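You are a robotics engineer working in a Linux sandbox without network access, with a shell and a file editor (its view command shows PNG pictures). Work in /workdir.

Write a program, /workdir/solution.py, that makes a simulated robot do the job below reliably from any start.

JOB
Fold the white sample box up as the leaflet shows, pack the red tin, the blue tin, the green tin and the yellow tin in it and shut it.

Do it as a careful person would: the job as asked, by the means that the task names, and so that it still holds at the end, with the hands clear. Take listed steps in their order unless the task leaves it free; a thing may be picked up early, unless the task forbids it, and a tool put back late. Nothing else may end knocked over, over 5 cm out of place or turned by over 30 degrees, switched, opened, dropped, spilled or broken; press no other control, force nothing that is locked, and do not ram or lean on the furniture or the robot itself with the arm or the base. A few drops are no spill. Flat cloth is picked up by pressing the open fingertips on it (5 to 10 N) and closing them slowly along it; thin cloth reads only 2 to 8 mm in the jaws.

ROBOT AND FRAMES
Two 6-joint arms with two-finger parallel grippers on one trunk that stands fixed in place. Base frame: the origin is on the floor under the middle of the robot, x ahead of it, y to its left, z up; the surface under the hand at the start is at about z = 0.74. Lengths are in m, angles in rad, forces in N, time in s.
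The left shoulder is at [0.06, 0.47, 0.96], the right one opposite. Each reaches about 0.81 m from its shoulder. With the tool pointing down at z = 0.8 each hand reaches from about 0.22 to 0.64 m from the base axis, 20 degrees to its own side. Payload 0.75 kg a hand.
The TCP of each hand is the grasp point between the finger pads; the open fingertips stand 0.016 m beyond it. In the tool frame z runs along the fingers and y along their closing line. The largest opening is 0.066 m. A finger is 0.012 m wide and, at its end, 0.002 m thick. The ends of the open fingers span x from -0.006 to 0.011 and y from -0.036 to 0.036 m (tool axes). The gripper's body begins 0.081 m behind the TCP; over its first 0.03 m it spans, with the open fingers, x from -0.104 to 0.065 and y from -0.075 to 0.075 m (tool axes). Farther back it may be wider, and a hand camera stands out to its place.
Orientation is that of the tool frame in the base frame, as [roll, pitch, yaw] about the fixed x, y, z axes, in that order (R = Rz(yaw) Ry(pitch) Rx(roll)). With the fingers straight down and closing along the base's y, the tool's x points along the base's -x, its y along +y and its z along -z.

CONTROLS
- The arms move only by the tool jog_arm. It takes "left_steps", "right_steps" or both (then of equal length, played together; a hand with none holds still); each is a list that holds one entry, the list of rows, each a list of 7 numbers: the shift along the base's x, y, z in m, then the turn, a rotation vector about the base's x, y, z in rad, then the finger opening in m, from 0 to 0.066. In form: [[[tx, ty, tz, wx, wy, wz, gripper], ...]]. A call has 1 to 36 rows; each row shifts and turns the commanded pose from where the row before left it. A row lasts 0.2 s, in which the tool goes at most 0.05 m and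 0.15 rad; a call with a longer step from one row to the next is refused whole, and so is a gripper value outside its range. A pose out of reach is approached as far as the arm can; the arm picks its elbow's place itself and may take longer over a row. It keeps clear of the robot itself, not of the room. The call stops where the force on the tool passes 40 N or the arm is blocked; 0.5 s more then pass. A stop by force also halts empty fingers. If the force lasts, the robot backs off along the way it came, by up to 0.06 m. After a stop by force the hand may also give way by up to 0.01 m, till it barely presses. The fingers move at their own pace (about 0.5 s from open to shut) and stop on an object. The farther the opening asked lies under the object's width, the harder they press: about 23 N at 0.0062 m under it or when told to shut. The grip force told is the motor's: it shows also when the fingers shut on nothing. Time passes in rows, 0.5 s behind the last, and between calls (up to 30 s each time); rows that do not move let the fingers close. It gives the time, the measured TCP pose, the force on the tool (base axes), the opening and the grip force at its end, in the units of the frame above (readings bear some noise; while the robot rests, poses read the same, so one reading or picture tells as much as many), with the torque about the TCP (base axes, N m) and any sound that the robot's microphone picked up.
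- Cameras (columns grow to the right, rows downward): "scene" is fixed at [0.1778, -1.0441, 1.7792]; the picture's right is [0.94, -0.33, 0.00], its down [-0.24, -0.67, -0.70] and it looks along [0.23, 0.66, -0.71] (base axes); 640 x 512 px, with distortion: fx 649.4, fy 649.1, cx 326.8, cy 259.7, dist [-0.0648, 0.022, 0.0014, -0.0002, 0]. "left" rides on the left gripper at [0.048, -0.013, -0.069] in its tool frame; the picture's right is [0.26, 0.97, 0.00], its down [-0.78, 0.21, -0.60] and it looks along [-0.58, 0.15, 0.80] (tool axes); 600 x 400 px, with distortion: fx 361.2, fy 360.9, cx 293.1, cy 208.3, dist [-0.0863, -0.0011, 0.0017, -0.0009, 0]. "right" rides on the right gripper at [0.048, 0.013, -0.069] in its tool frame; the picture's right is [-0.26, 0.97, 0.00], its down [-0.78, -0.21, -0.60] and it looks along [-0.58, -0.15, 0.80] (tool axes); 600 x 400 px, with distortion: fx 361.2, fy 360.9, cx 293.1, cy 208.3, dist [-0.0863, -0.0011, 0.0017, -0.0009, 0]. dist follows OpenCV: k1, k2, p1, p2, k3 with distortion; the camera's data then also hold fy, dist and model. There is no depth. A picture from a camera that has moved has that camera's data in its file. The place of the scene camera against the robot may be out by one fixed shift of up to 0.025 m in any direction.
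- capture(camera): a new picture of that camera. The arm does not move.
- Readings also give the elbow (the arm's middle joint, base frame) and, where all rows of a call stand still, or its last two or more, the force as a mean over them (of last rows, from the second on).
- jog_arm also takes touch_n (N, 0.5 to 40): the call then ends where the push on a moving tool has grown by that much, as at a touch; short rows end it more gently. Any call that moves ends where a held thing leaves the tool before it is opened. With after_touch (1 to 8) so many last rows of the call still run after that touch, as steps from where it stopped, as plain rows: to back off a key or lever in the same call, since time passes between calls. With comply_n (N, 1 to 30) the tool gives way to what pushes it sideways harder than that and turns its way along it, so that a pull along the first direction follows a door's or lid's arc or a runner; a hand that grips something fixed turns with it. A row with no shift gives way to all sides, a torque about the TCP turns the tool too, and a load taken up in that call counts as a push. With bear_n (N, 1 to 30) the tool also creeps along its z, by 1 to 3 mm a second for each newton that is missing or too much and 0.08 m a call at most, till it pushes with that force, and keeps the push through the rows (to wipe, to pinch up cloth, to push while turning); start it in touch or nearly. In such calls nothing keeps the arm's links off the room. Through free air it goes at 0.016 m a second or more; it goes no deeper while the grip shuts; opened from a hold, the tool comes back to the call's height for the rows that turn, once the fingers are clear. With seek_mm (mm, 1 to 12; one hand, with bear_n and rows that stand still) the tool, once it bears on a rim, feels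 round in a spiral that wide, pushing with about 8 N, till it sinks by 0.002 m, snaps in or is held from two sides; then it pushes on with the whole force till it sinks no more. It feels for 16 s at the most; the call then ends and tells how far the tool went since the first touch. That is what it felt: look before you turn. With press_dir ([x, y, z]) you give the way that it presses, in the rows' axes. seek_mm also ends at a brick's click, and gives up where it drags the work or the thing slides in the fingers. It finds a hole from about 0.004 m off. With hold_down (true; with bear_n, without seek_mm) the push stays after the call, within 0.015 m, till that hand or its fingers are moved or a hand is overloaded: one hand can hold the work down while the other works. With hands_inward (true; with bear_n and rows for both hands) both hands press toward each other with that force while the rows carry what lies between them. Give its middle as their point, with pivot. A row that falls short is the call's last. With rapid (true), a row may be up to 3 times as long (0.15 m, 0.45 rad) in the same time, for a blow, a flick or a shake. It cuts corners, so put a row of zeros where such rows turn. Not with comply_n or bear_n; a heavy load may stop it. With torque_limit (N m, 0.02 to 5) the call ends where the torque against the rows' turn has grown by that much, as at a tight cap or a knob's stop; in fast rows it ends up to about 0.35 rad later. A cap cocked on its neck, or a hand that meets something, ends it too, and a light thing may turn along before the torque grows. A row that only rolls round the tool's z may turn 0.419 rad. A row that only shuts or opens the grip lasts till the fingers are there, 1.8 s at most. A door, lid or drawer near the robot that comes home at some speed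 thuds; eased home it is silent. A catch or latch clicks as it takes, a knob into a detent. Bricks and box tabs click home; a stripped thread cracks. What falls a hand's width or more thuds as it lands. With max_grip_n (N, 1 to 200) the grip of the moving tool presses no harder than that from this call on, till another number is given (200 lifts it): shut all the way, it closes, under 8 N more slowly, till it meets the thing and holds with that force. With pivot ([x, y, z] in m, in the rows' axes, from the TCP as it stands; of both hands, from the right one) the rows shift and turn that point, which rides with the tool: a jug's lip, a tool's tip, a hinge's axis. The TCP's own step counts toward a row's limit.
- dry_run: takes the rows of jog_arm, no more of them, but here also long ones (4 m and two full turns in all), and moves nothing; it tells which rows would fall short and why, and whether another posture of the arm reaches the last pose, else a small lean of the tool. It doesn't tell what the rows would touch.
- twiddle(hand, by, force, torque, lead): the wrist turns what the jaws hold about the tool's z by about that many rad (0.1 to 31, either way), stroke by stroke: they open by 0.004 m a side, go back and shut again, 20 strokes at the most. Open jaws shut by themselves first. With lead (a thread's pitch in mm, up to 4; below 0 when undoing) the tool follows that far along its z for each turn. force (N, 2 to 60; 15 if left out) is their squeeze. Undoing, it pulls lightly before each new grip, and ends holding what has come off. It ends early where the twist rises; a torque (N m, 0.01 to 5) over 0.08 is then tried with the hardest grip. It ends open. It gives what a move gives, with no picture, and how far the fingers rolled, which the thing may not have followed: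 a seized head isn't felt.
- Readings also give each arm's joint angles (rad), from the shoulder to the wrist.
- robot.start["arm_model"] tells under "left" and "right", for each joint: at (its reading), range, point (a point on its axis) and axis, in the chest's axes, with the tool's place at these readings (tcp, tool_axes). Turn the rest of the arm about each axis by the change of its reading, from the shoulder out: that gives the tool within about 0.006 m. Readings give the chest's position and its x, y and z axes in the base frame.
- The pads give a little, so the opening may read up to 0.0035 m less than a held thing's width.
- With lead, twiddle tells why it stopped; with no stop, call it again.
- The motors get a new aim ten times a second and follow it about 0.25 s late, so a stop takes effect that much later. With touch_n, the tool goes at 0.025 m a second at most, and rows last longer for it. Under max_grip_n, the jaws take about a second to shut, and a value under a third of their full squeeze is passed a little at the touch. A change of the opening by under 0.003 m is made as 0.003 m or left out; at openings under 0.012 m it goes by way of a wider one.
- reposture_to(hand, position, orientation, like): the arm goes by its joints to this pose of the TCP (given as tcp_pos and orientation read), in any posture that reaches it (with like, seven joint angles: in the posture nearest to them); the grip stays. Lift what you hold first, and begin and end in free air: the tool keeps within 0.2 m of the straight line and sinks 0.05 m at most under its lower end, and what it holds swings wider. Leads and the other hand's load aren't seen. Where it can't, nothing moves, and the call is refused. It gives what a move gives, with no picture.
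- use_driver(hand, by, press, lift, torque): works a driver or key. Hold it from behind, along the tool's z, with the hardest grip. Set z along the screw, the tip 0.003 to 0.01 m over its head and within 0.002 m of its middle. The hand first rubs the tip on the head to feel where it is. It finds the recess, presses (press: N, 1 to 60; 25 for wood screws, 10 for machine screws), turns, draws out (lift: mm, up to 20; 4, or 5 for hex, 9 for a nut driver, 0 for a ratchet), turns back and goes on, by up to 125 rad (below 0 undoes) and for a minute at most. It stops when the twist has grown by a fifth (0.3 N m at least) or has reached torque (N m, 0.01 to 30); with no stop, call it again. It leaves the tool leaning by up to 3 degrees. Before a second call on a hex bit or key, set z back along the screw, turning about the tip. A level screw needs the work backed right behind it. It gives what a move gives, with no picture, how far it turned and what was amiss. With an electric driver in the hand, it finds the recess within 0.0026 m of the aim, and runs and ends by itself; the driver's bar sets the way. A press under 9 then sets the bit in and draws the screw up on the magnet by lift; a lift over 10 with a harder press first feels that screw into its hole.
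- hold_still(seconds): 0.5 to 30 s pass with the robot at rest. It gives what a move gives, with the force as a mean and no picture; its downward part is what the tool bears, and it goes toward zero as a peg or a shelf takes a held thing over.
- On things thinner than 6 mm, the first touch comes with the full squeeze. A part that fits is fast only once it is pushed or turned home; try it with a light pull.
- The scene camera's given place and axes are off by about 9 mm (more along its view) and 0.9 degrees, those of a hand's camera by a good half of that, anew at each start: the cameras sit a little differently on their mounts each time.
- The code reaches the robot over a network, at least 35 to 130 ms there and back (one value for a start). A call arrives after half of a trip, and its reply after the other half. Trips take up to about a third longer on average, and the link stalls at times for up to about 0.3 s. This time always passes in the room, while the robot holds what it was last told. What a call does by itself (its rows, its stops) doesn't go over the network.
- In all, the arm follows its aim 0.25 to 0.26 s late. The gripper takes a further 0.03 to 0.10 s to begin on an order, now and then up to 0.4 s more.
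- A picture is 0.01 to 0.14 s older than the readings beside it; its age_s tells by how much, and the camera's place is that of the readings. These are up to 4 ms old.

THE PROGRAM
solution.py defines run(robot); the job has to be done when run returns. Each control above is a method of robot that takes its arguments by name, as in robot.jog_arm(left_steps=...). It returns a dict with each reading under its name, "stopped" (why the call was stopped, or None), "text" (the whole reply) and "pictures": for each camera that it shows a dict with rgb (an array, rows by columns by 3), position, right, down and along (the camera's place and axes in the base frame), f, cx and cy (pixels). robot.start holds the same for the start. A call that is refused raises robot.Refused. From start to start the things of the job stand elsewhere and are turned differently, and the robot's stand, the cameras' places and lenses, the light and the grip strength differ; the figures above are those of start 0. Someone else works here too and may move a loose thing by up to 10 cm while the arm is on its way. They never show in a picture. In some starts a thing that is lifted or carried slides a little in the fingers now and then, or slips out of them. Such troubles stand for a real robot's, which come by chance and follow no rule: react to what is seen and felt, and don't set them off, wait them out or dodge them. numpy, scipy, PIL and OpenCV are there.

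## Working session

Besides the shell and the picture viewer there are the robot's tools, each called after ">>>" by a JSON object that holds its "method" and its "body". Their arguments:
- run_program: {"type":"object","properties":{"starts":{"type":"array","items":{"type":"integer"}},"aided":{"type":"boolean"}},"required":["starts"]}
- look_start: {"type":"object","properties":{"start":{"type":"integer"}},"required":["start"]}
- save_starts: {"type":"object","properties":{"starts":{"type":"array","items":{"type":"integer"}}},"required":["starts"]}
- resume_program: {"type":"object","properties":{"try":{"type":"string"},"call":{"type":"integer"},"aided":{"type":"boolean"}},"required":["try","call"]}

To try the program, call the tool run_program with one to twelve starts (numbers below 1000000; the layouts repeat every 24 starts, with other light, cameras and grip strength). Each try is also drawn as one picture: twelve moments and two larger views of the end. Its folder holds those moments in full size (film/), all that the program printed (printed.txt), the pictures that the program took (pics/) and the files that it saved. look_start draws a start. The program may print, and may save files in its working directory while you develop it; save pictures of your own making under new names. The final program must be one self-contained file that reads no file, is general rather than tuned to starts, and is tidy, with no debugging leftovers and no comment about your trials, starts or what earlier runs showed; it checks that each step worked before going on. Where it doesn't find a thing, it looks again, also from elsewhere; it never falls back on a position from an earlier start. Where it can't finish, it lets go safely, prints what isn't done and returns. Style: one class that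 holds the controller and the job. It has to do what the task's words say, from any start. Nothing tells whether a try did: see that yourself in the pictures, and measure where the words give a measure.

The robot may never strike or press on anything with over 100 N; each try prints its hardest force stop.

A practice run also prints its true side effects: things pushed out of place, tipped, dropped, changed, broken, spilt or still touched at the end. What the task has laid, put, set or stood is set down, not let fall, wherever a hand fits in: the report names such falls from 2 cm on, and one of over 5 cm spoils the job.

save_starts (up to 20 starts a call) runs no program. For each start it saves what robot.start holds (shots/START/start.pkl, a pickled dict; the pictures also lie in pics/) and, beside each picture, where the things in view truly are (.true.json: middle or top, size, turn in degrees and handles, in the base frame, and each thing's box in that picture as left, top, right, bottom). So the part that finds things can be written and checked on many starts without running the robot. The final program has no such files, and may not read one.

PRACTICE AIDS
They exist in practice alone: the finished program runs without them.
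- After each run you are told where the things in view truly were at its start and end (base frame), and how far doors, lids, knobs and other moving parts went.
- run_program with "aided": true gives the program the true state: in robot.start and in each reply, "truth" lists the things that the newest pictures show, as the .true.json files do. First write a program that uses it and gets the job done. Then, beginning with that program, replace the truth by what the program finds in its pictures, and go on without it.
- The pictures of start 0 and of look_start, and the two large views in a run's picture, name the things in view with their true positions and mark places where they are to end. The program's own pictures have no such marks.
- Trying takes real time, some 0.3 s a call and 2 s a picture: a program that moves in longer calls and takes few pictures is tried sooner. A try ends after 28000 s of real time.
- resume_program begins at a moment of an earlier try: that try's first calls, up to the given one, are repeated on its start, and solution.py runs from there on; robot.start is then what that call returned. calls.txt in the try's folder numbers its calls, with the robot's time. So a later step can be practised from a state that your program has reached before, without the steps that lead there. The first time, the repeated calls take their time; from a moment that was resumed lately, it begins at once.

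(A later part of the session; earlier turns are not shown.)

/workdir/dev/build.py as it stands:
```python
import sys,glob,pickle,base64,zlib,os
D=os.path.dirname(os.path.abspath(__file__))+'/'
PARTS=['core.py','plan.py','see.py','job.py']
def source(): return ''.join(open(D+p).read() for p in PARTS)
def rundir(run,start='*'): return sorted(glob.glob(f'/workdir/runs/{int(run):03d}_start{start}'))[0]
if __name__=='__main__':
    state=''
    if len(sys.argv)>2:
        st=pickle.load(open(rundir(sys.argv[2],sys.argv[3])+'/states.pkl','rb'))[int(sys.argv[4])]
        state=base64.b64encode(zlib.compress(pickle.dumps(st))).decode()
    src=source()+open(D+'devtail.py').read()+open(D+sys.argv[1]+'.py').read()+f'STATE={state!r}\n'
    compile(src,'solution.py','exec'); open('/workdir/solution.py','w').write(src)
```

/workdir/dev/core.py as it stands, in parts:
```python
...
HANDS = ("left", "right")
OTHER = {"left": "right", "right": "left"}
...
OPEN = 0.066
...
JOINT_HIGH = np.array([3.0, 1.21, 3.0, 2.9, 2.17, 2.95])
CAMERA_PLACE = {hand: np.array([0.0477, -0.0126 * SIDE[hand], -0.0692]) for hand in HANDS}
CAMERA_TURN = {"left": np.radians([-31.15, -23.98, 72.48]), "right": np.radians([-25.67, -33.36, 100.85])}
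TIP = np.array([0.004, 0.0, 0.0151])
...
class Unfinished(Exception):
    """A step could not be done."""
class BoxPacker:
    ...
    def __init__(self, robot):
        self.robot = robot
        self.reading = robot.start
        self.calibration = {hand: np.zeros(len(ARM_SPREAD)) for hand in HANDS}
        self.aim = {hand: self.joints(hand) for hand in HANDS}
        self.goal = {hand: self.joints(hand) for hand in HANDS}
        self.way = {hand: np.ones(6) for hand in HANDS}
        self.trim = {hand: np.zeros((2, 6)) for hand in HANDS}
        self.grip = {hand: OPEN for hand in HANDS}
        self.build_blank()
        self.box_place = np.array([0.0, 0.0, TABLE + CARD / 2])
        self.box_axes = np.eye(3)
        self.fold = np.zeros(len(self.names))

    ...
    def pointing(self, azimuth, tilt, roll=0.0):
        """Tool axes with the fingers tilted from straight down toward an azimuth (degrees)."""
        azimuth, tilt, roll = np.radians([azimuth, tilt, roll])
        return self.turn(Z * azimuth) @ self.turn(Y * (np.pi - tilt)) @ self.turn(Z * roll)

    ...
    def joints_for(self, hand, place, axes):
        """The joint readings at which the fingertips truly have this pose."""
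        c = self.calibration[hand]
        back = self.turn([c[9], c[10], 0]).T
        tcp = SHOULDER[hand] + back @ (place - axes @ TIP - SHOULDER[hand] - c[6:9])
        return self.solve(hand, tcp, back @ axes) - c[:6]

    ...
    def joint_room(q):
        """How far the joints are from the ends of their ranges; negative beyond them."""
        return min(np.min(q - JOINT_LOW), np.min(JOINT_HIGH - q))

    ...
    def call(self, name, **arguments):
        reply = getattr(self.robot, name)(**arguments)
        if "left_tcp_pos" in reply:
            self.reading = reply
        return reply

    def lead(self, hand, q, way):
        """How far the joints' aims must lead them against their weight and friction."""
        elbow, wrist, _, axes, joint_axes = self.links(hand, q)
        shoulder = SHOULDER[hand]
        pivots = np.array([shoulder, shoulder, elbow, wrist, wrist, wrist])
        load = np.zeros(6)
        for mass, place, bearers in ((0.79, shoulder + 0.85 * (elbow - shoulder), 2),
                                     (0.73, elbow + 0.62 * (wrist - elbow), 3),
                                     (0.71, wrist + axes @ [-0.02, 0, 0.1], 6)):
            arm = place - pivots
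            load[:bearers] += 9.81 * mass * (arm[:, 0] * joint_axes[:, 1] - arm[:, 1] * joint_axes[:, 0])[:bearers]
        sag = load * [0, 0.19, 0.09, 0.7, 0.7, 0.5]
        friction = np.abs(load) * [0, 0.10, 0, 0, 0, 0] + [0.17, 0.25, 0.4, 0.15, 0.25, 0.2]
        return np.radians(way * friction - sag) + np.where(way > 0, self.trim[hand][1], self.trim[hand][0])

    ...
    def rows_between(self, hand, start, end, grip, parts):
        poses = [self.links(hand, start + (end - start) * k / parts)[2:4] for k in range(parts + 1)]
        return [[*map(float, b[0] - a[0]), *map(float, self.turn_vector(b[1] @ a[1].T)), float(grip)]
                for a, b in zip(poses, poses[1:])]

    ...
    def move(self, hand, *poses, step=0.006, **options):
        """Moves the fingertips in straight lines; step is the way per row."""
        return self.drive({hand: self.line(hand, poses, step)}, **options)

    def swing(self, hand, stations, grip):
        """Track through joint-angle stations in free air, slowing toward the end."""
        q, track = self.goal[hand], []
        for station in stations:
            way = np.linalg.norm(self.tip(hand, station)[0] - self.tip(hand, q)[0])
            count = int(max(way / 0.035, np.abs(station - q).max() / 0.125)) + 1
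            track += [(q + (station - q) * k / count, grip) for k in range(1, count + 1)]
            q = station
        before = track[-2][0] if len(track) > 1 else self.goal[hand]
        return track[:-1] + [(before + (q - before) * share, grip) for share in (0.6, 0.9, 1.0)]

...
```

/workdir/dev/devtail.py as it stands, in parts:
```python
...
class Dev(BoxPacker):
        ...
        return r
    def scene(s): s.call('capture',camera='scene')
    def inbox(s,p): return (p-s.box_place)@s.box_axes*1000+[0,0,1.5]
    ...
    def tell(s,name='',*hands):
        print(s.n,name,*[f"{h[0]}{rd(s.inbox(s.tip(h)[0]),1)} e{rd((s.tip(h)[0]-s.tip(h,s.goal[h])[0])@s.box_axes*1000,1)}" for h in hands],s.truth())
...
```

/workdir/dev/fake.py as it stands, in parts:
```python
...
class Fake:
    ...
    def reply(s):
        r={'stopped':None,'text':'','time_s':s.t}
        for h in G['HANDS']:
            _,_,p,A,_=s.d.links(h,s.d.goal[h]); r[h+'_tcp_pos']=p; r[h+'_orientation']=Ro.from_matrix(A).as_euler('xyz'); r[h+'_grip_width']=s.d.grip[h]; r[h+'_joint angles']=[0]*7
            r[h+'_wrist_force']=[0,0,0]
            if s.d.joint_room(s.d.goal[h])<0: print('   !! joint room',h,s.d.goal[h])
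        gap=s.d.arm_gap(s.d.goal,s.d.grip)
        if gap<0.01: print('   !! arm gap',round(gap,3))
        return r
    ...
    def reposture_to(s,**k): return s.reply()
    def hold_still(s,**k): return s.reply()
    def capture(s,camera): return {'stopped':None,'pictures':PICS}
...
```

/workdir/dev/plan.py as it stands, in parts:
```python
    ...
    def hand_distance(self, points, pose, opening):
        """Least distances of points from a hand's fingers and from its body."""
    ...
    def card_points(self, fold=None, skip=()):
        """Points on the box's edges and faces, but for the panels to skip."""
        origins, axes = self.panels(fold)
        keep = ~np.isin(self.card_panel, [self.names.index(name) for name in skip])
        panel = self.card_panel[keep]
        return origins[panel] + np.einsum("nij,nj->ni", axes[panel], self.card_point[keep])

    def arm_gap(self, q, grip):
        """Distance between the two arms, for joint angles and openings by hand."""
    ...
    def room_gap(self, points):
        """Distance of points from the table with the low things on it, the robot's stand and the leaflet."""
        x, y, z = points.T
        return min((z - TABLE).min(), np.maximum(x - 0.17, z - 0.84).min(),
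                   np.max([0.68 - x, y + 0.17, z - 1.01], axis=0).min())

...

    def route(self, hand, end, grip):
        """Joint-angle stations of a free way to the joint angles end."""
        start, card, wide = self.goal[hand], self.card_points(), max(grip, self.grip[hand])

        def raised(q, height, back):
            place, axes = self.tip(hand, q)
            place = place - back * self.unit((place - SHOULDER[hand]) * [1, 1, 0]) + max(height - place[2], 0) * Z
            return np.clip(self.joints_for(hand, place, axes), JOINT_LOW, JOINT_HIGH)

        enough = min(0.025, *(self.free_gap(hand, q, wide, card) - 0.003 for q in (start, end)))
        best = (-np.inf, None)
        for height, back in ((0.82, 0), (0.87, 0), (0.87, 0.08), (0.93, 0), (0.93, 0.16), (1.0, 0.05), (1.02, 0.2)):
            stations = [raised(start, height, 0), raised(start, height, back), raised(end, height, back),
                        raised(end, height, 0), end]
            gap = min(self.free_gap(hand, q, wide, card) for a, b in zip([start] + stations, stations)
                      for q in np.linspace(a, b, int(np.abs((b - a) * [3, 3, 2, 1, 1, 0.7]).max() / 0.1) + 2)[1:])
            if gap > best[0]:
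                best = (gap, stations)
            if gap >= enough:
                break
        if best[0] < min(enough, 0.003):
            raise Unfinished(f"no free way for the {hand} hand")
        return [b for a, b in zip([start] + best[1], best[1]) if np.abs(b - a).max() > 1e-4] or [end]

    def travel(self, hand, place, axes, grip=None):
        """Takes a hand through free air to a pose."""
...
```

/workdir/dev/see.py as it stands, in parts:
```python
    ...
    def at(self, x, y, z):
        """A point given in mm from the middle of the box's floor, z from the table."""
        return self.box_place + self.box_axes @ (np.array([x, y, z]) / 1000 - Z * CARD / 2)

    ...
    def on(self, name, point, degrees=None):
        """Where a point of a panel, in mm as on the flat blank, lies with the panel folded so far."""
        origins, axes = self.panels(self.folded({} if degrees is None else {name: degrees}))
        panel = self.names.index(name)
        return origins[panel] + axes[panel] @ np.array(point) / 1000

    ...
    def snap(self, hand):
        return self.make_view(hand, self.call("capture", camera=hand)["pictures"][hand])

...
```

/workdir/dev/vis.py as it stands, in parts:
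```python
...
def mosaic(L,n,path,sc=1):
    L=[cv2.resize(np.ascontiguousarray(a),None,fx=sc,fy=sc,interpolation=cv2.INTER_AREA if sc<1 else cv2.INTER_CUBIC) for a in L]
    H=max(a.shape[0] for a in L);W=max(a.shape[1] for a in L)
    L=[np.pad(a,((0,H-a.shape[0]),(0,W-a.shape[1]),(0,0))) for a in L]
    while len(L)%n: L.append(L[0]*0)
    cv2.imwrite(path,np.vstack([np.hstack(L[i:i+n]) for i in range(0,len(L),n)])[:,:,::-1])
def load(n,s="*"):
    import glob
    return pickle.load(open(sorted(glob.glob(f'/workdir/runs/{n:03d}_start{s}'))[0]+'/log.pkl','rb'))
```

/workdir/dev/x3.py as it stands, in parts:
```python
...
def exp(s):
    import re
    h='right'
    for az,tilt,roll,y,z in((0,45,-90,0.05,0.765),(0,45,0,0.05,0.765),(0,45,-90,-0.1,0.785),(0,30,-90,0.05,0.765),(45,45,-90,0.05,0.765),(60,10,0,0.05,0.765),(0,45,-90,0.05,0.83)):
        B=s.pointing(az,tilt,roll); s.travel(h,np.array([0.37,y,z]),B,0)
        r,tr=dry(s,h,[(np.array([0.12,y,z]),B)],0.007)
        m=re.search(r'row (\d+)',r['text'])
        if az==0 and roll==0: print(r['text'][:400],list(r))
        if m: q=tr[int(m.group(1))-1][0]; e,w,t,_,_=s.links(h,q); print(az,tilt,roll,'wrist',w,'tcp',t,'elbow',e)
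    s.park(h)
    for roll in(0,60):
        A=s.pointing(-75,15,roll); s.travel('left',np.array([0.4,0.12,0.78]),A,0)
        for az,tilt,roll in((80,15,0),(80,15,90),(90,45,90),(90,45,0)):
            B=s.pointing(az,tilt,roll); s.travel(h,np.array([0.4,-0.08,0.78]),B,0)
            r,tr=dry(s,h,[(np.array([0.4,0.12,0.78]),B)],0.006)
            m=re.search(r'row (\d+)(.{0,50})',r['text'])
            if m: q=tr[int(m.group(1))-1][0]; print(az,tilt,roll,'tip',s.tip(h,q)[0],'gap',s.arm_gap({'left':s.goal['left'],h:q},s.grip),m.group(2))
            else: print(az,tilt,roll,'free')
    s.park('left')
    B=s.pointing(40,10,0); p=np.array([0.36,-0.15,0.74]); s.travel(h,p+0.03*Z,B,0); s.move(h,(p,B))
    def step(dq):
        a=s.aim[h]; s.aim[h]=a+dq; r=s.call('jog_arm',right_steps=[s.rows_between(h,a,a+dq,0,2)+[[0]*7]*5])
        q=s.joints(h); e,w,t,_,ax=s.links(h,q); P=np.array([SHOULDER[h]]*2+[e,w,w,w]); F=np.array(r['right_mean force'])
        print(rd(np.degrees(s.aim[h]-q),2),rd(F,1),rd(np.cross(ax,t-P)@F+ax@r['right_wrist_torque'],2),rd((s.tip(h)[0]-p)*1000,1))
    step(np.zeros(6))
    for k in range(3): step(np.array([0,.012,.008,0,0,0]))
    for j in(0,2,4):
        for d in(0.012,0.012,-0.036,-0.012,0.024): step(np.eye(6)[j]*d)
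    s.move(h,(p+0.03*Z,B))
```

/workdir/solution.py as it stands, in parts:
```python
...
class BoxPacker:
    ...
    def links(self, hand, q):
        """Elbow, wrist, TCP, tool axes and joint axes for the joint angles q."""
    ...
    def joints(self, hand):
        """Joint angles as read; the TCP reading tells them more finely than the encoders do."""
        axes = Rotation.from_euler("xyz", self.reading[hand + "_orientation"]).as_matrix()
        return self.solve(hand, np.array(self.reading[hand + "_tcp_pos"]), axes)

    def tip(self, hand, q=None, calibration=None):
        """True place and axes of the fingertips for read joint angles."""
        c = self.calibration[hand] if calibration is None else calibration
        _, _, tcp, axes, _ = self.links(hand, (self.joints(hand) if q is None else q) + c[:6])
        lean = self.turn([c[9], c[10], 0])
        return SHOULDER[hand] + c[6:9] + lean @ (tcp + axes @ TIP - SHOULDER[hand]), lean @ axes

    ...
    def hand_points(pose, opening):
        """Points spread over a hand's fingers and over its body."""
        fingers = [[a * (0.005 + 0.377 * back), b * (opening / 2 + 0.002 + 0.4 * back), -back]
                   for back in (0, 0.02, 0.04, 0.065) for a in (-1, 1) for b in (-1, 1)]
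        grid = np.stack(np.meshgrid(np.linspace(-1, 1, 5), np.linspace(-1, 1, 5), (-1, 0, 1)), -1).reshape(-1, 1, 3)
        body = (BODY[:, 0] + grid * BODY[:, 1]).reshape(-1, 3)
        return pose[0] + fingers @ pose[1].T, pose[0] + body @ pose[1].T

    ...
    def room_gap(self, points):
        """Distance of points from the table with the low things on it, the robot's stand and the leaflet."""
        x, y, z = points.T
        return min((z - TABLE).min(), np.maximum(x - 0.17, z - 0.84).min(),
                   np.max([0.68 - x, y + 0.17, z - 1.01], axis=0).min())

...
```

>>> {"method": "resume_program", "body": {"try": "007_start7", "call": 41, "aided": true}}

```text
start 7: the program ran to its end; ended at 117 s after 8 calls; force stops 0; side effects: none; picture: runs/009_start7/film.png
truly, at the start (base frame, m): white sample box middle [0.433, 0.072, 0.741], turned 1.0 degrees; red tin middle [0.402, -0.24, 0.754], turned -100.0 degrees; white sample box inside top [0.433, 0.074, 0.743], turned 1.0 degrees; blue tin middle [0.479, -0.237, 0.754], turned -91.0 degrees; green tin middle [0.557, -0.234, 0.754], turned -82.0 degrees; yellow tin middle [0.635, -0.231, 0.754], turned -73.0 degrees; white sample box left side middle [0.321, 0.07, 0.741], turned to 0.0 degrees (shut 90.0, open 0.0); tin carrier middle [0.518, -0.235, 0.743], turned -88.0 degrees; green cloth middle [0.51, -0.414, 0.758], its own corners [[0.488, -0.306, 0.741], [0.493, -0.423, 0.745], [0.501, -0.579, 0.741], [0.6, -0.346, 0.741]], 38% lying open; white sample box left front ear middle [0.324, -0.032, 0.741], turned to -0.0 degrees (shut 90.0, open 0.0); white sample box left back ear middle [0.32, 0.17, 0.741], turned to 0.0 degrees (shut 90.0, open 0.0); white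 sample box front wall middle [0.435, -0.029, 0.741], turned to -0.0 degrees (shut 90.0, open 0.0); white sample box wall top middle [0.436, -0.052, 0.741], turned to -0.0 degrees (shut 90.0, open 0.0); white sample box back wall middle [0.43, 0.174, 0.741], turned to -0.0 degrees (shut 90.0, open 0.0); white sample box inner wall middle [0.436, -0.074, 0.741], turned to -0.0 degrees (shut 90.0, open 0.0); white sample box right side middle [0.544, 0.075, 0.741], turned to 0.0 degrees (shut 90.0, open 0.0)
truly, at the end (base frame, m): white sample box middle [0.433, 0.072, 0.741], turned 1.0 degrees; red tin middle [0.402, -0.24, 0.754], turned -100.0 degrees; white sample box inside top [0.433, 0.074, 0.743], turned 1.0 degrees; blue tin middle [0.479, -0.237, 0.754], turned -91.0 degrees; green tin middle [0.557, -0.234, 0.754], turned -82.0 degrees; yellow tin middle [0.635, -0.231, 0.754], turned -73.0 degrees; white sample box left side middle [0.321, 0.07, 0.741], turned to 0.0 degrees (shut 90.0, open 0.0); white sample box left front ear middle [0.324, -0.032, 0.741], turned to -0.0 degrees (shut 90.0, open 0.0); white sample box front wall middle [0.435, -0.029, 0.741], turned to -0.0 degrees (shut 90.0, open 0.0); white sample box left back ear middle [0.32, 0.17, 0.741], turned to 0.0 degrees (shut 90.0, open 0.0); white sample box wall top middle [0.436, -0.052, 0.741], turned to -0.0 degrees (shut 90.0, open 0.0); white sample box back wall middle [0.43, 0.174, 0.741], turned to -0.0 degrees (shut 90.0, open 0.0); white sample box inner wall middle [0.436, -0.074, 0.741], turned to -0.0 degrees (shut 90.0, open 0.0); white sample box right side middle [0.544, 0.075, 0.741], turned to 0.0 degrees (shut 90.0, open 0.0); white sample box right front ear middle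 [0.546, -0.027, 0.741], turned to -0.0 degrees (shut 90.0, open 0.0); white sample box left lid wing middle [0.326, 0.27, 0.741], turned to 0.0 degrees (shut 90.0, open 0.0)
truly, parts that move: white sample box left side turns from 90 (shut) to 0 (open) degrees: 0 at the start, 0 to 0 on the way, 0 at the end; white sample box left front ear turns from 90 (shut) to 0 (open) degrees: -0 at the start, -0 to -0 on the way, -0 at the end; white sample box left back ear turns from 90 (shut) to 0 (open) degrees: 0 at the start, 0 to 0 on the way, 0 at the end; white sample box front wall turns from 90 (shut) to 0 (open) degrees: -0 at the start, -0 to -0 on the way, -0 at the end; white sample box wall top turns from 90 (shut) to 0 (open) degrees: -0 at the start, -0 to -0 on the way, -0 at the end; white sample box back wall turns from 90 (shut) to 0 (open) degrees: -0 at the start, -0 to -0 on the way, -0 at the end; white sample box inner wall turns from 90 (shut) to 0 (open) degrees: -0 at the start, -0 to -0 on the way, -0 at the end; white sample box right side turns from 90 (shut) to 0 (open) degrees: 0 at the start, 0 to 0 on the way, 0 at the end
0 45 -90 wrist [0.1497 0.056  0.9174] tcp [0.2939 0.0645 0.7794] elbow [ 0.1073 -0.1926  1.0798]
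right hand would fall short: row 11, 12, 13, 14, 15, 16, 17, 18, 19, 20, 21, 22, 23, 24, 25, 26, 27, 28, 29, 30, 31, 32, 33, 34, 35, 36 (row 11: the arm would meet the robot's body; short by 0.007 m and 0.0 rad; no clear posture reaches the last pose from here) ['stopped', 'text', 'right hand would fall short', 'truth', 'pictures']
0 45 0 wrist [0.1318 0.0516 0.9201] tcp [0.2758 0.0603 0.7821] elbow [ 0.0979 -0.1948  1.0879]
0 45 -90 wrist [ 0.153  -0.0939  0.9373] tcp [ 0.2952 -0.0849  0.7974] elbow [ 0.1109 -0.2643  1.1806]
0 30 -90 wrist [0.1802 0.0567 0.9516] tcp [0.2848 0.0631 0.7816] elbow [ 0.1213 -0.2014  1.0928]
Traceback (most recent call last):
  File "solution.py", line 785, in run
    try: exp(s)
         ~~~^^^
  File "solution.py", line 797, in exp
    B=s.pointing(az,tilt,roll); s.travel(h,np.array([0.37,y,z]),B,0)
                                ~~~~~~~~^^^^^^^^^^^^^^^^^^^^^^^^^^^^
  File "solution.py", line 332, in travel
    raise Unfinished(f"a place is out of the {hand} hand's reach")
<run_path>.Unfinished: a place is out of the right hand's reach

== end @45 t=117
```

```bash
cd /workdir; python3 - <<'EOF'
s=open('dev/x3.py').read()
i=s.index("    for az,tilt,roll,y,z in"); j=s.index("    for roll in(0,60)")
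s=s[:i]+s[j:]
open('dev/x3.py','w').write(s)
s=open('dev/plan.py').read()
s=s.replace("np.maximum(x - 0.17, z - 0.84)","np.maximum(x - 0.178, z - 0.86)")
open('dev/plan.py','w').write(s)
s=open('dev/fake.py').read()
s=s.replace("    def hold_still","    def dry_run(s,**k): return {'text':''}\n    def hold_still").replace("r[h+'_wrist_force']=","r[h+'_mean force']=r[h+'_wrist_torque']=r[h+'_wrist_force']=")
open('dev/fake.py','w').write(s)
EOF
python3 dev/build.py x3 7 7 41; python3 dev/fake.py | tail -3
```

```text
[0.17, 1.7, 1.55, -0.17, -1.12, 0.2] [0.0, 0.0, 0.0] [0.0, 0.0, 0.0, 0.0, 0.0, 0.0] [-0.0, -0.0, 0.0]
[0.17, 1.7, 1.55, -0.17, -1.81, 0.2] [0.0, 0.0, 0.0] [0.0, 0.0, 0.0, 0.0, 0.0, 0.0] [-0.0, -0.0, 0.0]
[0.17, 1.7, 1.55, -0.17, -0.44, 0.2] [0.0, 0.0, 0.0] [0.0, 0.0, 0.0, 0.0, 0.0, 0.0] [-0.0, -0.0, 0.0]
```

>>> {"method": "resume_program", "body": {"try": "007_start7", "call": 41, "aided": true}}

```text
start 7: the program ran to its end; ended at 192 s after 41 calls; force stops 0; side effects: none; picture: runs/010_start7/film.png
truly, at the start (base frame, m): white sample box middle [0.433, 0.072, 0.741], turned 1.0 degrees; red tin middle [0.402, -0.24, 0.754], turned -100.0 degrees; white sample box inside top [0.433, 0.074, 0.743], turned 1.0 degrees; blue tin middle [0.479, -0.237, 0.754], turned -91.0 degrees; green tin middle [0.557, -0.234, 0.754], turned -82.0 degrees; yellow tin middle [0.635, -0.231, 0.754], turned -73.0 degrees; white sample box left side middle [0.321, 0.07, 0.741], turned to 0.0 degrees (shut 90.0, open 0.0); tin carrier middle [0.518, -0.235, 0.743], turned -88.0 degrees; green cloth middle [0.51, -0.414, 0.758], its own corners [[0.488, -0.306, 0.741], [0.493, -0.423, 0.745], [0.501, -0.579, 0.741], [0.6, -0.346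, 0.741]], 38% lying open; white sample box left front ear middle [0.324, -0.032, 0.741], turned to -0.0 degrees (shut 90.0, open 0.0); white sample box left back ear middle [0.32, 0.17, 0.741], turned to 0.0 degrees (shut 90.0, open 0.0); white sample box front wall middle [0.435, -0.029, 0.741], turned to -0.0 degrees (shut 90.0, open 0.0); white sample box wall top middle [0.436, -0.052, 0.741], turned to -0.0 degrees (shut 90.0, open 0.0); white sample box back wall middle [0.43, 0.174, 0.741], turned to -0.0 degrees (shut 90.0, open 0.0); white sample box inner wall middle [0.436, -0.074, 0.741], turned to -0.0 degrees (shut 90.0, open 0.0); white sample box right side middle [0.544, 0.075, 0.741], turned to 0.0 degrees (shut 90.0, open 0.0)
truly, at the end (base frame, m): white sample box middle [0.433, 0.072, 0.741], turned 1.0 degrees; red tin middle [0.402, -0.24, 0.754], turned -100.0 degrees; white sample box inside top [0.433, 0.074, 0.743], turned 1.0 degrees; blue tin middle [0.479, -0.237, 0.754], turned -91.0 degrees; green tin middle [0.557, -0.234, 0.754], turned -82.0 degrees; yellow tin middle [0.635, -0.231, 0.754], turned -73.0 degrees; white sample box inner wall middle [0.436, -0.074, 0.741], turned to -0.0 degrees (shut 90.0, open 0.0); white sample box left front ear middle [0.324, -0.032, 0.741], turned to -0.0 degrees (shut 90.0, open 0.0); white sample box wall top middle [0.436, -0.052, 0.741], turned to -0.0 degrees (shut 90.0, open 0.0); white sample box front wall middle [0.435, -0.029, 0.741], turned to -0.0 degrees (shut 90.0, open 0.0); tin carrier middle [0.518, -0.235, 0.743], turned -88.0 degrees; white sample box right front ear middle [0.546, -0.027, 0.741], turned to -0.0 degrees (shut 90.0, open 0.0); white sample box left side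 middle [0.321, 0.07, 0.741], turned to 0.0 degrees (shut 90.0, open 0.0); white sample box lid flap middle [0.426, 0.361, 0.741], turned to 0.0 degrees (shut 90.0, open 0.0); white sample box right side middle [0.544, 0.075, 0.741], turned to 0.0 degrees (shut 90.0, open 0.0); white sample box left lid wing middle [0.326, 0.27, 0.741], turned to 0.0 degrees (shut 90.0, open 0.0)
truly, parts that move: white sample box left side turns from 90 (shut) to 0 (open) degrees: 0 at the start, 0 to 0 on the way, 0 at the end; white sample box left front ear turns from 90 (shut) to 0 (open) degrees: -0 at the start, -0 to -0 on the way, -0 at the end; white sample box left back ear turns from 90 (shut) to 0 (open) degrees: 0 at the start, 0 to 0 on the way, 0 at the end; white sample box front wall turns from 90 (shut) to 0 (open) degrees: -0 at the start, -0 to -0 on the way, -0 at the end; white sample box wall top turns from 90 (shut) to 0 (open) degrees: -0 at the start, -0 to -0 on the way, -0 at the end; white sample box back wall turns from 90 (shut) to 0 (open) degrees: -0 at the start, -0 to -0 on the way, -0 at the end; white sample box inner wall turns from 90 (shut) to 0 (open) degrees: -0 at the start, -0 to -0 on the way, -0 at the end; white sample box right side turns from 90 (shut) to 0 (open) degrees: 0 at the start, 0 to 0 on the way, 0 at the end
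, 27, 28, 29, 30, 31, 32, 33, 34 (row 
90 45 90 free
90 45 0 free
80 15 0 tip [0.4    0.0494 0.78  ] gap -0.0164393326365481 , 23, 24, 25, 26, 27, 28, 29, 30, 31, 32, 33, 34 (
80 15 90 tip [0.4012 0.104  0.8018] gap -0.025044458138455183 , 32, 33, 34 (row 31: the arm would meet the other
90 45 90 free
90 45 0 free
[0.18, -0.07, -0.35, 0.29, 0.25, -0.1] [1.6, 0.8, 8.8] [-0.41, -3.8, -2.34, -0.02, -0.25, 0.09] [0.4, -0.8, 0.6]
[0.17, 0.59, 0.13, 0.3, 0.25, -0.11] [1.5, 1.8, 12.3] [0.09, -5.88, -3.82, -0.18, -0.89, -0.08] [0.4, -0.7, 0.5]
[0.23, 1.29, 0.57, 0.04, 0.29, 0.17] [5.4, 5.9, 19.3] [0.01, -9.66, -7.41, -0.22, -1.83, -0.06] [0.3, -0.7, 0.5]
[0.15, 2.06, 0.76, 0.38, 0.73, -0.27] [6.1, 5.8, 23.6] [-0.35, -12.15, -9.09, -0.12, -2.57, 0.1] [0.3, -0.7, 0.4]
[0.91, 2.07, 0.76, 0.01, 0.76, 0.35] [8.8, 3.8, 23.0] [-1.76, -11.58, -8.72, -0.63, -2.22, -0.04] [0.2, -0.5, 0.5]
[1.37, 2.07, 0.77, 0.86, 0.72, -0.12] [13.3, 3.0, 23.1] [-3.51, -12.06, -9.68, -1.03, -2.54, -0.0] [0.2, -0.4, 0.5]
[-0.42, 2.09, 0.7, -0.07, 0.81, 0.06] [2.7, 7.3, 22.4] [1.36, -11.13, -8.07, 0.07, -2.1, -0.07] [0.2, -0.8, 0.4]
[-1.05, 2.1, 0.67, -0.23, 0.84, 0.04] [0.5, 10.8, 22.1] [3.06, -11.08, -8.34, 0.5, -2.25, -0.02] [0.3, -1.0, 0.4]
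[0.31, 2.08, 0.71, -0.23, 0.82, 0.02] [7.1, 7.3, 23.3] [-0.35, -11.89, -9.3, -0.0, -2.45, 0.21] [0.3, -0.8, 0.4]
[0.32, 2.18, 1.13, -0.24, 1.29, 0.15] [13.1, 14.6, 25.1] [-0.15, -14.59, -13.75, -0.02, -4.39, 0.21] [0.3, -0.7, 0.3]
[0.33, 2.28, 1.6, -0.4, 1.6, 0.58] [17.0, 20.1, 22.7] [0.36, -15.25, -16.41, -0.16, -5.99, 0.05] [0.0, -0.7, 0.4]
[0.31, 2.02, 0.24, -0.31, 0.45, 0.55] [-4.6, -6.1, 21.6] [-0.4, -8.3, -2.08, 0.02, 0.34, 0.11] [0.2, -0.7, 0.5]
[0.36, 1.89, -0.16, -0.48, 0.0, 0.76] [-9.9, -11.7, 24.4] [-0.2, -7.76, 0.76, -0.11, 1.98, -0.05] [0.4, -0.7, 0.4]
[0.15, 1.9, 1.15, 0.36, 0.09, -0.19] [8.0, 8.7, 27.3] [-0.14, -13.88, -10.79, -0.12, -2.77, 0.09] [0.3, -0.8, 0.3]
[0.21, 1.96, 1.05, 0.02, 0.92, 0.17] [7.4, 8.2, 20.8] [-0.09, -11.46, -9.58, -0.05, -3.01, 0.13] [0.1, -0.7, 0.4]
[0.14, 1.96, 1.05, 0.31, 1.58, -0.21] [7.6, 7.9, 18.6] [-0.22, -10.77, -9.34, -0.1, -3.2, 0.11] [0.1, -0.7, 0.4]
[0.24, 2.06, 0.76, 0.08, 0.08, 0.14] [5.7, 6.3, 29.5] [-0.0, -14.04, -9.77, -0.19, -2.13, -0.0] [0.4, -0.7, 0.4]
[0.3, 2.07, 0.75, -0.19, -0.57, 0.43] [1.4, 0.9, 31.4] [-0.15, -13.5, -7.32, -0.29, -0.87, -0.08] [0.4, -0.7, 0.4]
[0.22, 2.07, 0.73, 0.09, 0.78, 0.11] [2.7, 2.0, 24.4] [-0.34, -11.53, -7.17, -0.09, -1.71, 0.09] [0.2, -0.7, 0.4]
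== end @74 t=192
```

```bash
cd /workdir; head -4 runs/010_start7/printed.txt | cut -c1-80; python3 - <<'EOF'
s=open('dev/core.py').read()
s=s.replace('''        self.grip = {hand: OPEN for hand in HANDS}
''','''        self.grip = {hand: OPEN for hand in HANDS}
        self.force = {hand: np.zeros(3) for hand in HANDS}
''')
s=s.replace('''        """How far the joints' aims must lead them against their weight and friction."""
        elbow, wrist, _, axes, joint_axes''','''        """How far the joints' aims must lead them against weight and friction, and to bear on things."""
        elbow, wrist, tcp, axes, joint_axes''')
s=s.replace('''        sag = load * [0, 0.19, 0.09, 0.7, 0.7, 0.5]
''','''        sag = (load - np.cross(joint_axes, tcp + axes @ TIP - pivots) @ self.force[hand]) * SOFTNESS
''')
s=s.replace('''CAMERA_PLACE = ''','''SOFTNESS = np.array([0.37, 0.19, 0.09, 0.7, 0.7, 0.5])  # degrees per N m
CAMERA_PLACE = ''',1)
s=s.replace('''    def swing(self''','''    def press(self, hand, force):
        """Changes the force with which a hand bears on what it touches."""
        start = self.aim[hand]
        self.force[hand] = np.asarray(force, float)
        self.aim[hand] = self.goal[hand] + self.lead(hand, self.goal[hand], self.way[hand])
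        self.call("jog_arm", **{hand + "_steps": [self.rows_between(hand, start, self.aim[hand], self.grip[hand], 3)]})

    def swing(self''')
open('dev/core.py','w').write(s)
EOF
cat > dev/x2.py <<'EOF'
def exp(s):
    A=s.pointing(-75,25,60)
    s.travel('left',s.at(-10,60,30),A,0); s.move('left',(s.at(-10,60,1),A),step=0.004); s.tell('touch','left'); s.press('left',-12*Z); s.tell('hold','left')
    h='right'; B=s.pointing(25,45,-90)
    s.travel(h,s.at(-140,-10,25),B,0); s.move(h,(s.at(-140,-10,0),B)); s.tell('down',h); s.snap(h); s.scene()
    for x in(-135,-131,-128,-125,-122):
        s.move(h,(s.at(x,-10,0),B),step=0.002); s.tell(f'x{x}',h)
    for a in(5,10,15,20,30,45):
        s.move(h,(s.on('side left',(-122,-10,-1),a),B),step=0.002); s.tell(f'a{a}',h)
    s.snap(h); s.scene()
    s.move(h,(s.at(-140,-10,20),B)); s.tell('off',h); s.snap(h); s.scene()
EOF
python3 dev/build.py x2 7 7 41 && python3 dev/fake.py | grep -v 'box \[' | head
```

```text
80 15 0 tip [0.4    0.0494 0.78  ] gap -0.022351613476077982 , 23, 24, 25, 26, 2
80 15 90 tip [0.4    0.0553 0.78  ] gap -0.02288737266781413 , 24, 25, 26, 27, 2
90 45 90 free
90 45 0 free
```

>>> {"method": "resume_program", "body": {"try": "007_start7", "call": 41, "aided": true}}

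```text
start 7: the program ran to its end; ended at 111 s after 4 calls; force stops 0; side effects: sample box is still touched; picture: runs/011_start7/film.png
truly, at the start (base frame, m): white sample box middle [0.433, 0.072, 0.741], turned 1.0 degrees; red tin middle [0.402, -0.24, 0.754], turned -100.0 degrees; white sample box inside top [0.433, 0.074, 0.743], turned 1.0 degrees; blue tin middle [0.479, -0.237, 0.754], turned -91.0 degrees; green tin middle [0.557, -0.234, 0.754], turned -82.0 degrees; yellow tin middle [0.635, -0.231, 0.754], turned -73.0 degrees; white sample box left side middle [0.321, 0.07, 0.741], turned to 0.0 degrees (shut 90.0, open 0.0); tin carrier middle [0.518, -0.235, 0.743], turned -88.0 degrees; green cloth middle [0.51, -0.414, 0.758], its own corners [[0.488, -0.306, 0.741], [0.493, -0.423, 0.745], [0.501, -0.579, 0.741], [0.6, -0.346, 0.741]], 38% lying open; white sample box left front ear middle [0.324, -0.032, 0.741], turned to -0.0 degrees (shut 90.0, open 0.0); white sample box left back ear middle [0.32, 0.17, 0.741], turned to 0.0 degrees (shut 90.0, open 0.0); white sample box front wall middle [0.435, -0.029, 0.741], turned to -0.0 degrees (shut 90.0, open 0.0); white sample box wall top middle [0.436, -0.052, 0.741], turned to -0.0 degrees (shut 90.0, open 0.0); white sample box back wall middle [0.43, 0.174, 0.741], turned to -0.0 degrees (shut 90.0, open 0.0); white sample box inner wall middle [0.436, -0.074, 0.741], turned to -0.0 degrees (shut 90.0, open 0.0); white sample box right side middle [0.544, 0.075, 0.741], turned to 0.0 degrees (shut 90.0, open 0.0)
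truly, at the end (base frame, m): white sample box middle [0.434, 0.071, 0.741], turned 1.0 degrees; red tin middle [0.402, -0.24, 0.754], turned -100.0 degrees; white sample box inside top [0.434, 0.072, 0.743], turned 1.0 degrees; blue tin middle [0.479, -0.237, 0.754], turned -91.0 degrees; green tin middle [0.557, -0.234, 0.754], turned -82.0 degrees; yellow tin middle [0.635, -0.231, 0.754], turned -73.0 degrees; white sample box back wall middle [0.432, 0.172, 0.742], turned to 0.0 degrees (shut 90.0, open 0.0); white sample box left side middle [0.323, 0.068, 0.742], turned to 0.0 degrees (shut 90.0, open 0.0); white sample box right back ear middle [0.543, 0.174, 0.742], turned to 0.0 degrees (shut 90.0, open 0.0); white sample box lid middle [0.43, 0.268, 0.742], turned to -0.0 degrees (shut 90.0, open 0.0); white sample box right side middle [0.545, 0.073, 0.742], turned to 0.0 degrees (shut 90.0, open 0.0); white sample box front wall middle [0.437, -0.031, 0.742], turned to 0.0 degrees (shut 90.0, open 0.0); white sample box right lid wing middle [0.531, 0.273, 0.742], turned to 0.0 degrees (shut 90.0, open 0.0); white sample box wall top middle [0.437, -0.053, 0.742], turned to -0.0 degrees (shut 90.0, open 0.0); white sample box right front ear middle [0.547, -0.029, 0.742], turned to 0.0 degrees (shut 90.0, open 0.0); white sample box inner wall middle [0.438, -0.076, 0.742], turned to -0.0 degrees (shut 90.0, open 0.0)
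truly, parts that move: white sample box left side turns from 90 (shut) to 0 (open) degrees: 0 at the start, 0 to 0 on the way, 0 at the end; white sample box left front ear turns from 90 (shut) to 0 (open) degrees: -0 at the start, -0 to -0 on the way, 0 at the end; white sample box left back ear turns from 90 (shut) to 0 (open) degrees: 0 at the start, 0 to 0 on the way, 0 at the end; white sample box front wall turns from 90 (shut) to 0 (open) degrees: -0 at the start, -0 to -0 on the way, 0 at the end; white sample box wall top turns from 90 (shut) to 0 (open) degrees: -0 at the start, -0 to -0 on the way, -0 at the end; white sample box back wall turns from 90 (shut) to 0 (open) degrees: -0 at the start, -0 to -0 on the way, 0 at the end; white sample box inner wall turns from 90 (shut) to 0 (open) degrees: -0 at the start, -0 to -0 on the way, -0 at the end; white sample box right side turns from 90 (shut) to 0 (open) degrees: 0 at the start, 0 to 0 on the way, 0 at the end
43 touch l[-9.3, 58.9, 4.1] e[0.7, -1.1, 3.1] box [433, 72, 741] y1 t0 
44 hold l[-7.9, 58.0, 3.7] e[2.1, -2.0, 2.7] box [434, 71, 741] y1 t0 
45 right hand out of reach, approached as far as the arm can row 19 (row 19: the arm would meet the robot's body; short by 0.027 m and 0.0 rad)
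Traceback (most recent call last):
  File "solution.py", line 794, in run
    try: exp(s)
         ~~~^^^
  File "solution.py", line 801, in exp
    s.travel(h,s.at(-140,-10,25),B,0); s.move(h,(s.at(-140,-10,0),B)); s.tell('down',h); s.snap(h); s.scene()
    ~~~~~~~~^^^^^^^^^^^^^^^^^^^^^^^^^
  File "solution.py", line 343, in travel
    raise Unfinished(f"the {hand} hand was stopped on its way")
<run_path>.Unfinished: the right hand was stopped on its way

== end @45 t=111
```

```bash
cd /workdir; cat > dev/lab.py <<'EOF'
import sys,pickle,numpy as np,cv2
sys.path.insert(0,'/workdir/dev')
import build
from vis import mosaic
STATE=''
exec(compile(build.source()+open(build.D+'devtail.py').read(),'/workdir/solution.py','exec'))
def getlog(run,start='*'): return pickle.load(open(build.rundir(run,start)+'/log.pkl','rb'))
def getstates(run,start='*'): return pickle.load(open(build.rundir(run,start)+'/states.pkl','rb'))
def getdev(run,n,start='*'):
    st=getstates(run,start)[n]
    class R: start=st['reading']
    s=Dev(R); s.__dict__.update(st); return s
def pics(run,start='*',lo=0,hi=9999,cams=None):
    out=[]
    for n,(name,k,r) in getlog(run,start).items():
        if name=='capture' and lo<=n<=hi and (not cams or k['camera'][0] in cams):
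            im=r['pictures'][k['camera']]['rgb'].copy(); cv2.putText(im,f"{n} {k['camera']}",(5,20),0,0.7,(255,0,0),2); out.append(im)
    return out
EOF
python3 - <<'EOF'
import sys; sys.path.insert(0,'dev')
from lab import *
s=getdev(11,45); h='right'
for q in (s.goal[h],s.joints(h)):
    P=np.vstack(s.hand_points(s.tip(h,q),0)); print(s.room_gap(P),s.tip(h,q)[0],s.links(h,q)[:2],q)
    for zmax in(0.8,0.83,0.86,0.89,0.92,1): print(zmax,P[P[:,2]<zmax][:,0].min().round(3),end=' | ')
    print()
EOF
```

```text
-0.02289994758137609 [0.296  0.0577 0.765 ] (array([ 0.1061, -0.2156,  1.1233]), array([ 0.1451, -0.001 ,  0.9173])) [ 1.3914  0.8115  1.5162 -1.2299  0.6404  0.3458]
0.8 0.174 | 0.83 0.163 | 0.86 0.136 | 0.89 0.136 | 0.92 0.097 | 1 0.097 | 
-0.006061971784634523 [0.2951 0.0576 0.8191] (array([ 0.1017, -0.2362,  1.1527]), array([ 0.1435, -0.0013,  0.9709])) [ 1.3945  0.6931  1.5289 -1.116   0.6873  0.2005]Traceback (most recent call last):
  File "<stdin>", line 6, in <module>
    return umr_minimum(a, axis, None, out, keepdims, initial, where)
ValueError: zero-size array to reduction operation minimum which has no identity
```

```bash
cd /workdir; python3 - <<'EOF'
s=open('dev/plan.py').read()
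s=s.replace('''    def route(self''','''    def ease(self, hand, place, axes, grip, card):
        """The least room, in m, that the joints and the hand's body have at a pose for work."""
        q, other = self.joints_for(hand, place, axes), OTHER[hand]
        room = 0.15 * self.joint_room(q)
        if room < 0:
            return room
        return min(room, self.room_gap(self.hand_points((place, axes), grip)[1]),
                   self.hand_distance(card, (place, axes), grip)[1],
                   self.arm_gap({hand: q, other: self.joints(other)}, {hand: grip, other: self.grip[other]}))

    def route(self''')
open('dev/plan.py','w').write(s)
s=open('dev/devtail.py').read()
s=s.replace('''    def scene(s)''','''    def near(s,h,places,az,tilt,roll,grip=0,need=0.008):
        W=s.box_axes@s.pointing(az,tilt,roll); card=s.card_points(); C=[]
        for a in range(az-60,az+61,10):
            for t in range(tilt-30,tilt+31,5):
                for r in range(-180,180,10):
                    A=s.box_axes@s.pointing(a,t,r); M=W.T@A
                    C.append((-(M[2,2]+abs(M[0,0]+M[1,1])+1e-3*M[0,0]),a,t,r,A))
        for c,a,t,r,A in sorted(C,key=lambda c:c[0]):
            if all(s.ease(h,p,A,grip,card)>need for p in places):
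                if (a,t,r)!=(az,tilt,roll): print('  use',h,a,t,r)
                return A
        raise Unfinished('no orientation')
    def scene(s)''')
open('dev/devtail.py','w').write(s)
s=open('dev/fake.py').read()
s=s.replace("        gap=s.d.arm_gap","            g=s.d.room_gap(s.d.hand_points(s.d.tip(h,s.d.goal[h]),0)[1])\n            if g<0.003: print('   !! room',h,g)\n        gap=s.d.arm_gap").replace("gap<0.01","gap<0.004")
open('dev/fake.py','w').write(s)
s=open('dev/x2.py').read()
s=s.replace("B=s.pointing(25,45,-90)","B=s.near(h,[s.at(-140,-10,0),s.at(-115,-10,25)],25,40,-90)")
open('dev/x2.py','w').write(s)
EOF
python3 dev/build.py x2 7 7 41 && python3 dev/fake.py | grep -v 'box \[' | head
```

```text
  use right 45 30 110
```

>>> {"method": "resume_program", "body": {"try": "007_start7", "call": 41, "aided": true}}

```text
start 7: the program ran to its end; ended at 128 s after 23 calls; force stops 0; side effects: sample box is still touched; picture: runs/012_start7/film.png
truly, at the start (base frame, m): white sample box middle [0.433, 0.072, 0.741], turned 1.0 degrees; red tin middle [0.402, -0.24, 0.754], turned -100.0 degrees; white sample box inside top [0.433, 0.074, 0.743], turned 1.0 degrees; blue tin middle [0.479, -0.237, 0.754], turned -91.0 degrees; green tin middle [0.557, -0.234, 0.754], turned -82.0 degrees; yellow tin middle [0.635, -0.231, 0.754], turned -73.0 degrees; white sample box left side middle [0.321, 0.07, 0.741], turned to 0.0 degrees (shut 90.0, open 0.0); tin carrier middle [0.518, -0.235, 0.743], turned -88.0 degrees; green cloth middle [0.51, -0.414, 0.758], its own corners [[0.488, -0.306, 0.741], [0.493, -0.423, 0.745], [0.501, -0.579, 0.741], [0.6, -0.346, 0.741]], 38% lying open; white sample box left front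 ear middle [0.324, -0.032, 0.741], turned to -0.0 degrees (shut 90.0, open 0.0); white sample box left back ear middle [0.32, 0.17, 0.741], turned to 0.0 degrees (shut 90.0, open 0.0); white sample box front wall middle [0.435, -0.029, 0.741], turned to -0.0 degrees (shut 90.0, open 0.0); white sample box wall top middle [0.436, -0.052, 0.741], turned to -0.0 degrees (shut 90.0, open 0.0); white sample box back wall middle [0.43, 0.174, 0.741], turned to -0.0 degrees (shut 90.0, open 0.0); white sample box inner wall middle [0.436, -0.074, 0.741], turned to -0.0 degrees (shut 90.0, open 0.0); white sample box right side middle [0.544, 0.075, 0.741], turned to 0.0 degrees (shut 90.0, open 0.0)
truly, at the end (base frame, m): white sample box middle [0.437, 0.071, 0.741], turned 2.0 degrees; red tin middle [0.402, -0.24, 0.754], turned -100.0 degrees; white sample box inside top [0.437, 0.072, 0.743], turned 2.0 degrees; blue tin middle [0.479, -0.237, 0.754], turned -91.0 degrees; green tin middle [0.557, -0.234, 0.754], turned -82.0 degrees; yellow tin middle [0.635, -0.231, 0.754], turned -73.0 degrees; white sample box back wall middle [0.433, 0.172, 0.742], turned to 0.0 degrees (shut 90.0, open 0.0); white sample box left side middle [0.326, 0.066, 0.741], turned to 0.0 degrees (shut 90.0, open 0.0); white sample box left front ear middle [0.33, -0.036, 0.742], turned to 0.0 degrees (shut 90.0, open 0.0); white sample box left back ear middle [0.323, 0.167, 0.742], turned to 0.0 degrees (shut 90.0, open 0.0); white sample box lid middle [0.43, 0.268, 0.742], turned to -0.0 degrees (shut 90.0, open 0.0); white sample box right side middle [0.548, 0.075, 0.742], turned to 0.0 degrees (shut 90.0, open 0.0); white sample box left lid wing middle [0.328, 0.266, 0.742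], turned to -0.0 degrees (shut 90.0, open 0.0); white sample box front wall middle [0.441, -0.03, 0.742], turned to 0.0 degrees (shut 90.0, open 0.0); white sample box right lid wing middle [0.531, 0.274, 0.742], turned to 0.0 degrees (shut 90.0, open 0.0); white sample box wall top middle [0.442, -0.053, 0.742], turned to -0.0 degrees (shut 90.0, open 0.0)
truly, parts that move: white sample box left side turns from 90 (shut) to 0 (open) degrees: 0 at the start, 0 to 0.3 on the way, 0 at the end; white sample box left front ear turns from 90 (shut) to 0 (open) degrees: -0 at the start, -0 to -0 on the way, 0 at the end; white sample box left back ear turns from 90 (shut) to 0 (open) degrees: 0 at the start, 0 to 0 on the way, 0 at the end; white sample box front wall turns from 90 (shut) to 0 (open) degrees: -0 at the start, -0 to -0 on the way, 0 at the end; white sample box wall top turns from 90 (shut) to 0 (open) degrees: -0 at the start, -0 to -0 on the way, -0 at the end; white sample box back wall turns from 90 (shut) to 0 (open) degrees: -0 at the start, -0 to -0 on the way, 0 at the end; white sample box inner wall turns from 90 (shut) to 0 (open) degrees: -0 at the start, -0 to -0 on the way, -0 at the end; white sample box right side turns from 90 (shut) to 0 (open) degrees: 0 at the start, 0 to 0 on the way, 0 at the end
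43 touch l[-9.3, 58.9, 4.1] e[0.7, -1.1, 3.1] box [433, 72, 741] y1 t0 
44 hold l[-7.9, 58.0, 3.7] e[2.1, -2.0, 2.7] box [434, 71, 741] y1 t0 
  use right 45 30 110
46 down r[-141.0, -10.0, 2.3] e[-1.0, 0.0, 2.3] box [434, 71, 741] y1 t0 
49 x-135 r[-139.0, -8.7, 2.3] e[-4.0, 1.3, 2.3] box [434, 71, 741] y1 t0 
50 x-131 r[-134.6, -8.0, 2.3] e[-3.6, 2.0, 2.3] box [434, 70, 741] y1 t0 
51 x-128 r[-134.0, -7.7, 2.2] e[-6.0, 2.3, 2.2] box [435, 70, 741] y1 t0 
52 x-125 r[-133.7, -6.0, 2.2] e[-8.7, 4.0, 2.2] box [435, 70, 741] y1 t0 
53 x-122 r[-132.8, -4.8, 2.2] e[-10.8, 5.2, 2.2] box [435, 71, 741] y2 t0 
54 a5 r[-131.5, -5.7, 2.9] e[-9.5, 4.3, -0.2] box [437, 71, 741] y2 t0 
55 a10 r[-131.1, -5.6, 3.8] e[-9.4, 4.4, -2.0] box [437, 71, 741] y2 t0 
56 a15 r[-121.1, -9.5, 8.0] e[0.1, 0.5, -0.4] box [437, 71, 741] y2 t0 
57 a20 r[-119.9, -9.5, 11.9] e[0.6, 0.5, 0.9] box [437, 71, 741] y2 t0 
58 a30 r[-118.1, -10.9, 14.5] e[0.3, -0.9, -1.4] box [437, 71, 741] y2 t0 
59 a45 r[-114.9, -12.0, 20.3] e[-1.1, -2.0, -2.1] box [437, 71, 741] y2 t0 
62 off r[-140.5, -10.3, 19.5] e[-0.5, -0.3, -0.5] box [437, 71, 741] y2 t0 
== end @64 t=128
```

```bash
cd /workdir; cat > dev/show.py <<'EOF'
import sys; sys.path.insert(0,'/workdir/dev')
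from lab import *
a=sys.argv[1:]
run,_,st=a[0].partition('_')
P=pics(run,st or '*',int(a[1]) if len(a)>1 else 0,int(a[2]) if len(a)>2 else 9999,a[3] if len(a)>3 else None)
n=int(a[4]) if len(a)>4 else 3
mosaic(P,min(n,len(P)),'/workdir/v/a.png',float(a[5]) if len(a)>5 else 1)
EOF
python3 dev/show.py 12 47 61 r 2; python3 - <<'EOF'
import sys; sys.path.insert(0,'dev')
from lab import *
for n,(name,k,r) in getlog(12).items():
    if name=='jog_arm': print(n,r['left_wrist_force'],r['right_wrist_force'],r['left_tcp_pos'],r['right_grip_width'])
EOF
```

```text
42 [3.1, -0.4, 5.2] [8.6, 1.8, 1.6] [0.4215, 0.1382, 0.7869] 0.0659
43 [-8.9, 7.7, 8.9] [7.7, 1.7, 0.6] [0.4229, 0.138, 0.761] 0.0659
44 [-12.7, 9.3, 16.5] [7.8, 2.1, 0.9] [0.4242, 0.1372, 0.7606] 0.0659
45 [-6.7, 5.4, 15.4] [-1.3, -5.6, 3.8] [0.4246, 0.1368, 0.7606] 0.0
46 [-4.3, 5.2, 15.8] [-4.7, -16.4, 8.4] [0.4247, 0.1367, 0.7606] 0.0
49 [-5.1, 4.0, 16.0] [-7.2, -13.9, 7.5] [0.4247, 0.1367, 0.7605] 0.0
50 [-4.5, 4.5, 15.5] [-7.6, -14.3, 7.3] [0.4247, 0.1367, 0.7604] 0.0
51 [-4.5, 3.6, 15.8] [-9.8, -17.8, 8.5] [0.4247, 0.1367, 0.7604] 0.0
52 [-3.8, 3.1, 15.2] [-10.4, -15.5, 7.7] [0.4249, 0.1367, 0.7605] 0.0
53 [-3.0, 2.0, 15.4] [-12.0, -16.8, 9.5] [0.4254, 0.1368, 0.7606] 0.0
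54 [-2.7, 2.2, 13.8] [-5.4, 0.2, -5.7] [0.4259, 0.1369, 0.7606] 0.0
55 [-2.0, 2.7, 13.9] [-2.3, 8.3, -9.0] [0.4264, 0.1368, 0.7606] 0.0
56 [-3.1, 2.6, 13.7] [1.4, 4.3, -8.5] [0.4265, 0.1369, 0.7606] 0.0
57 [-3.1, 3.1, 14.1] [2.0, 6.4, -8.8] [0.4265, 0.1368, 0.7606] 0.0
58 [-2.0, 3.5, 14.4] [-0.6, 0.7, -8.3] [0.4266, 0.1368, 0.7606] 0.0
59 [-3.0, 3.7, 14.3] [-1.8, -2.5, -7.8] [0.4266, 0.1368, 0.7605] 0.0
62 [-2.6, 2.4, 14.8] [4.1, 13.8, -9.5] [0.4266, 0.1368, 0.7605] 0.0
```

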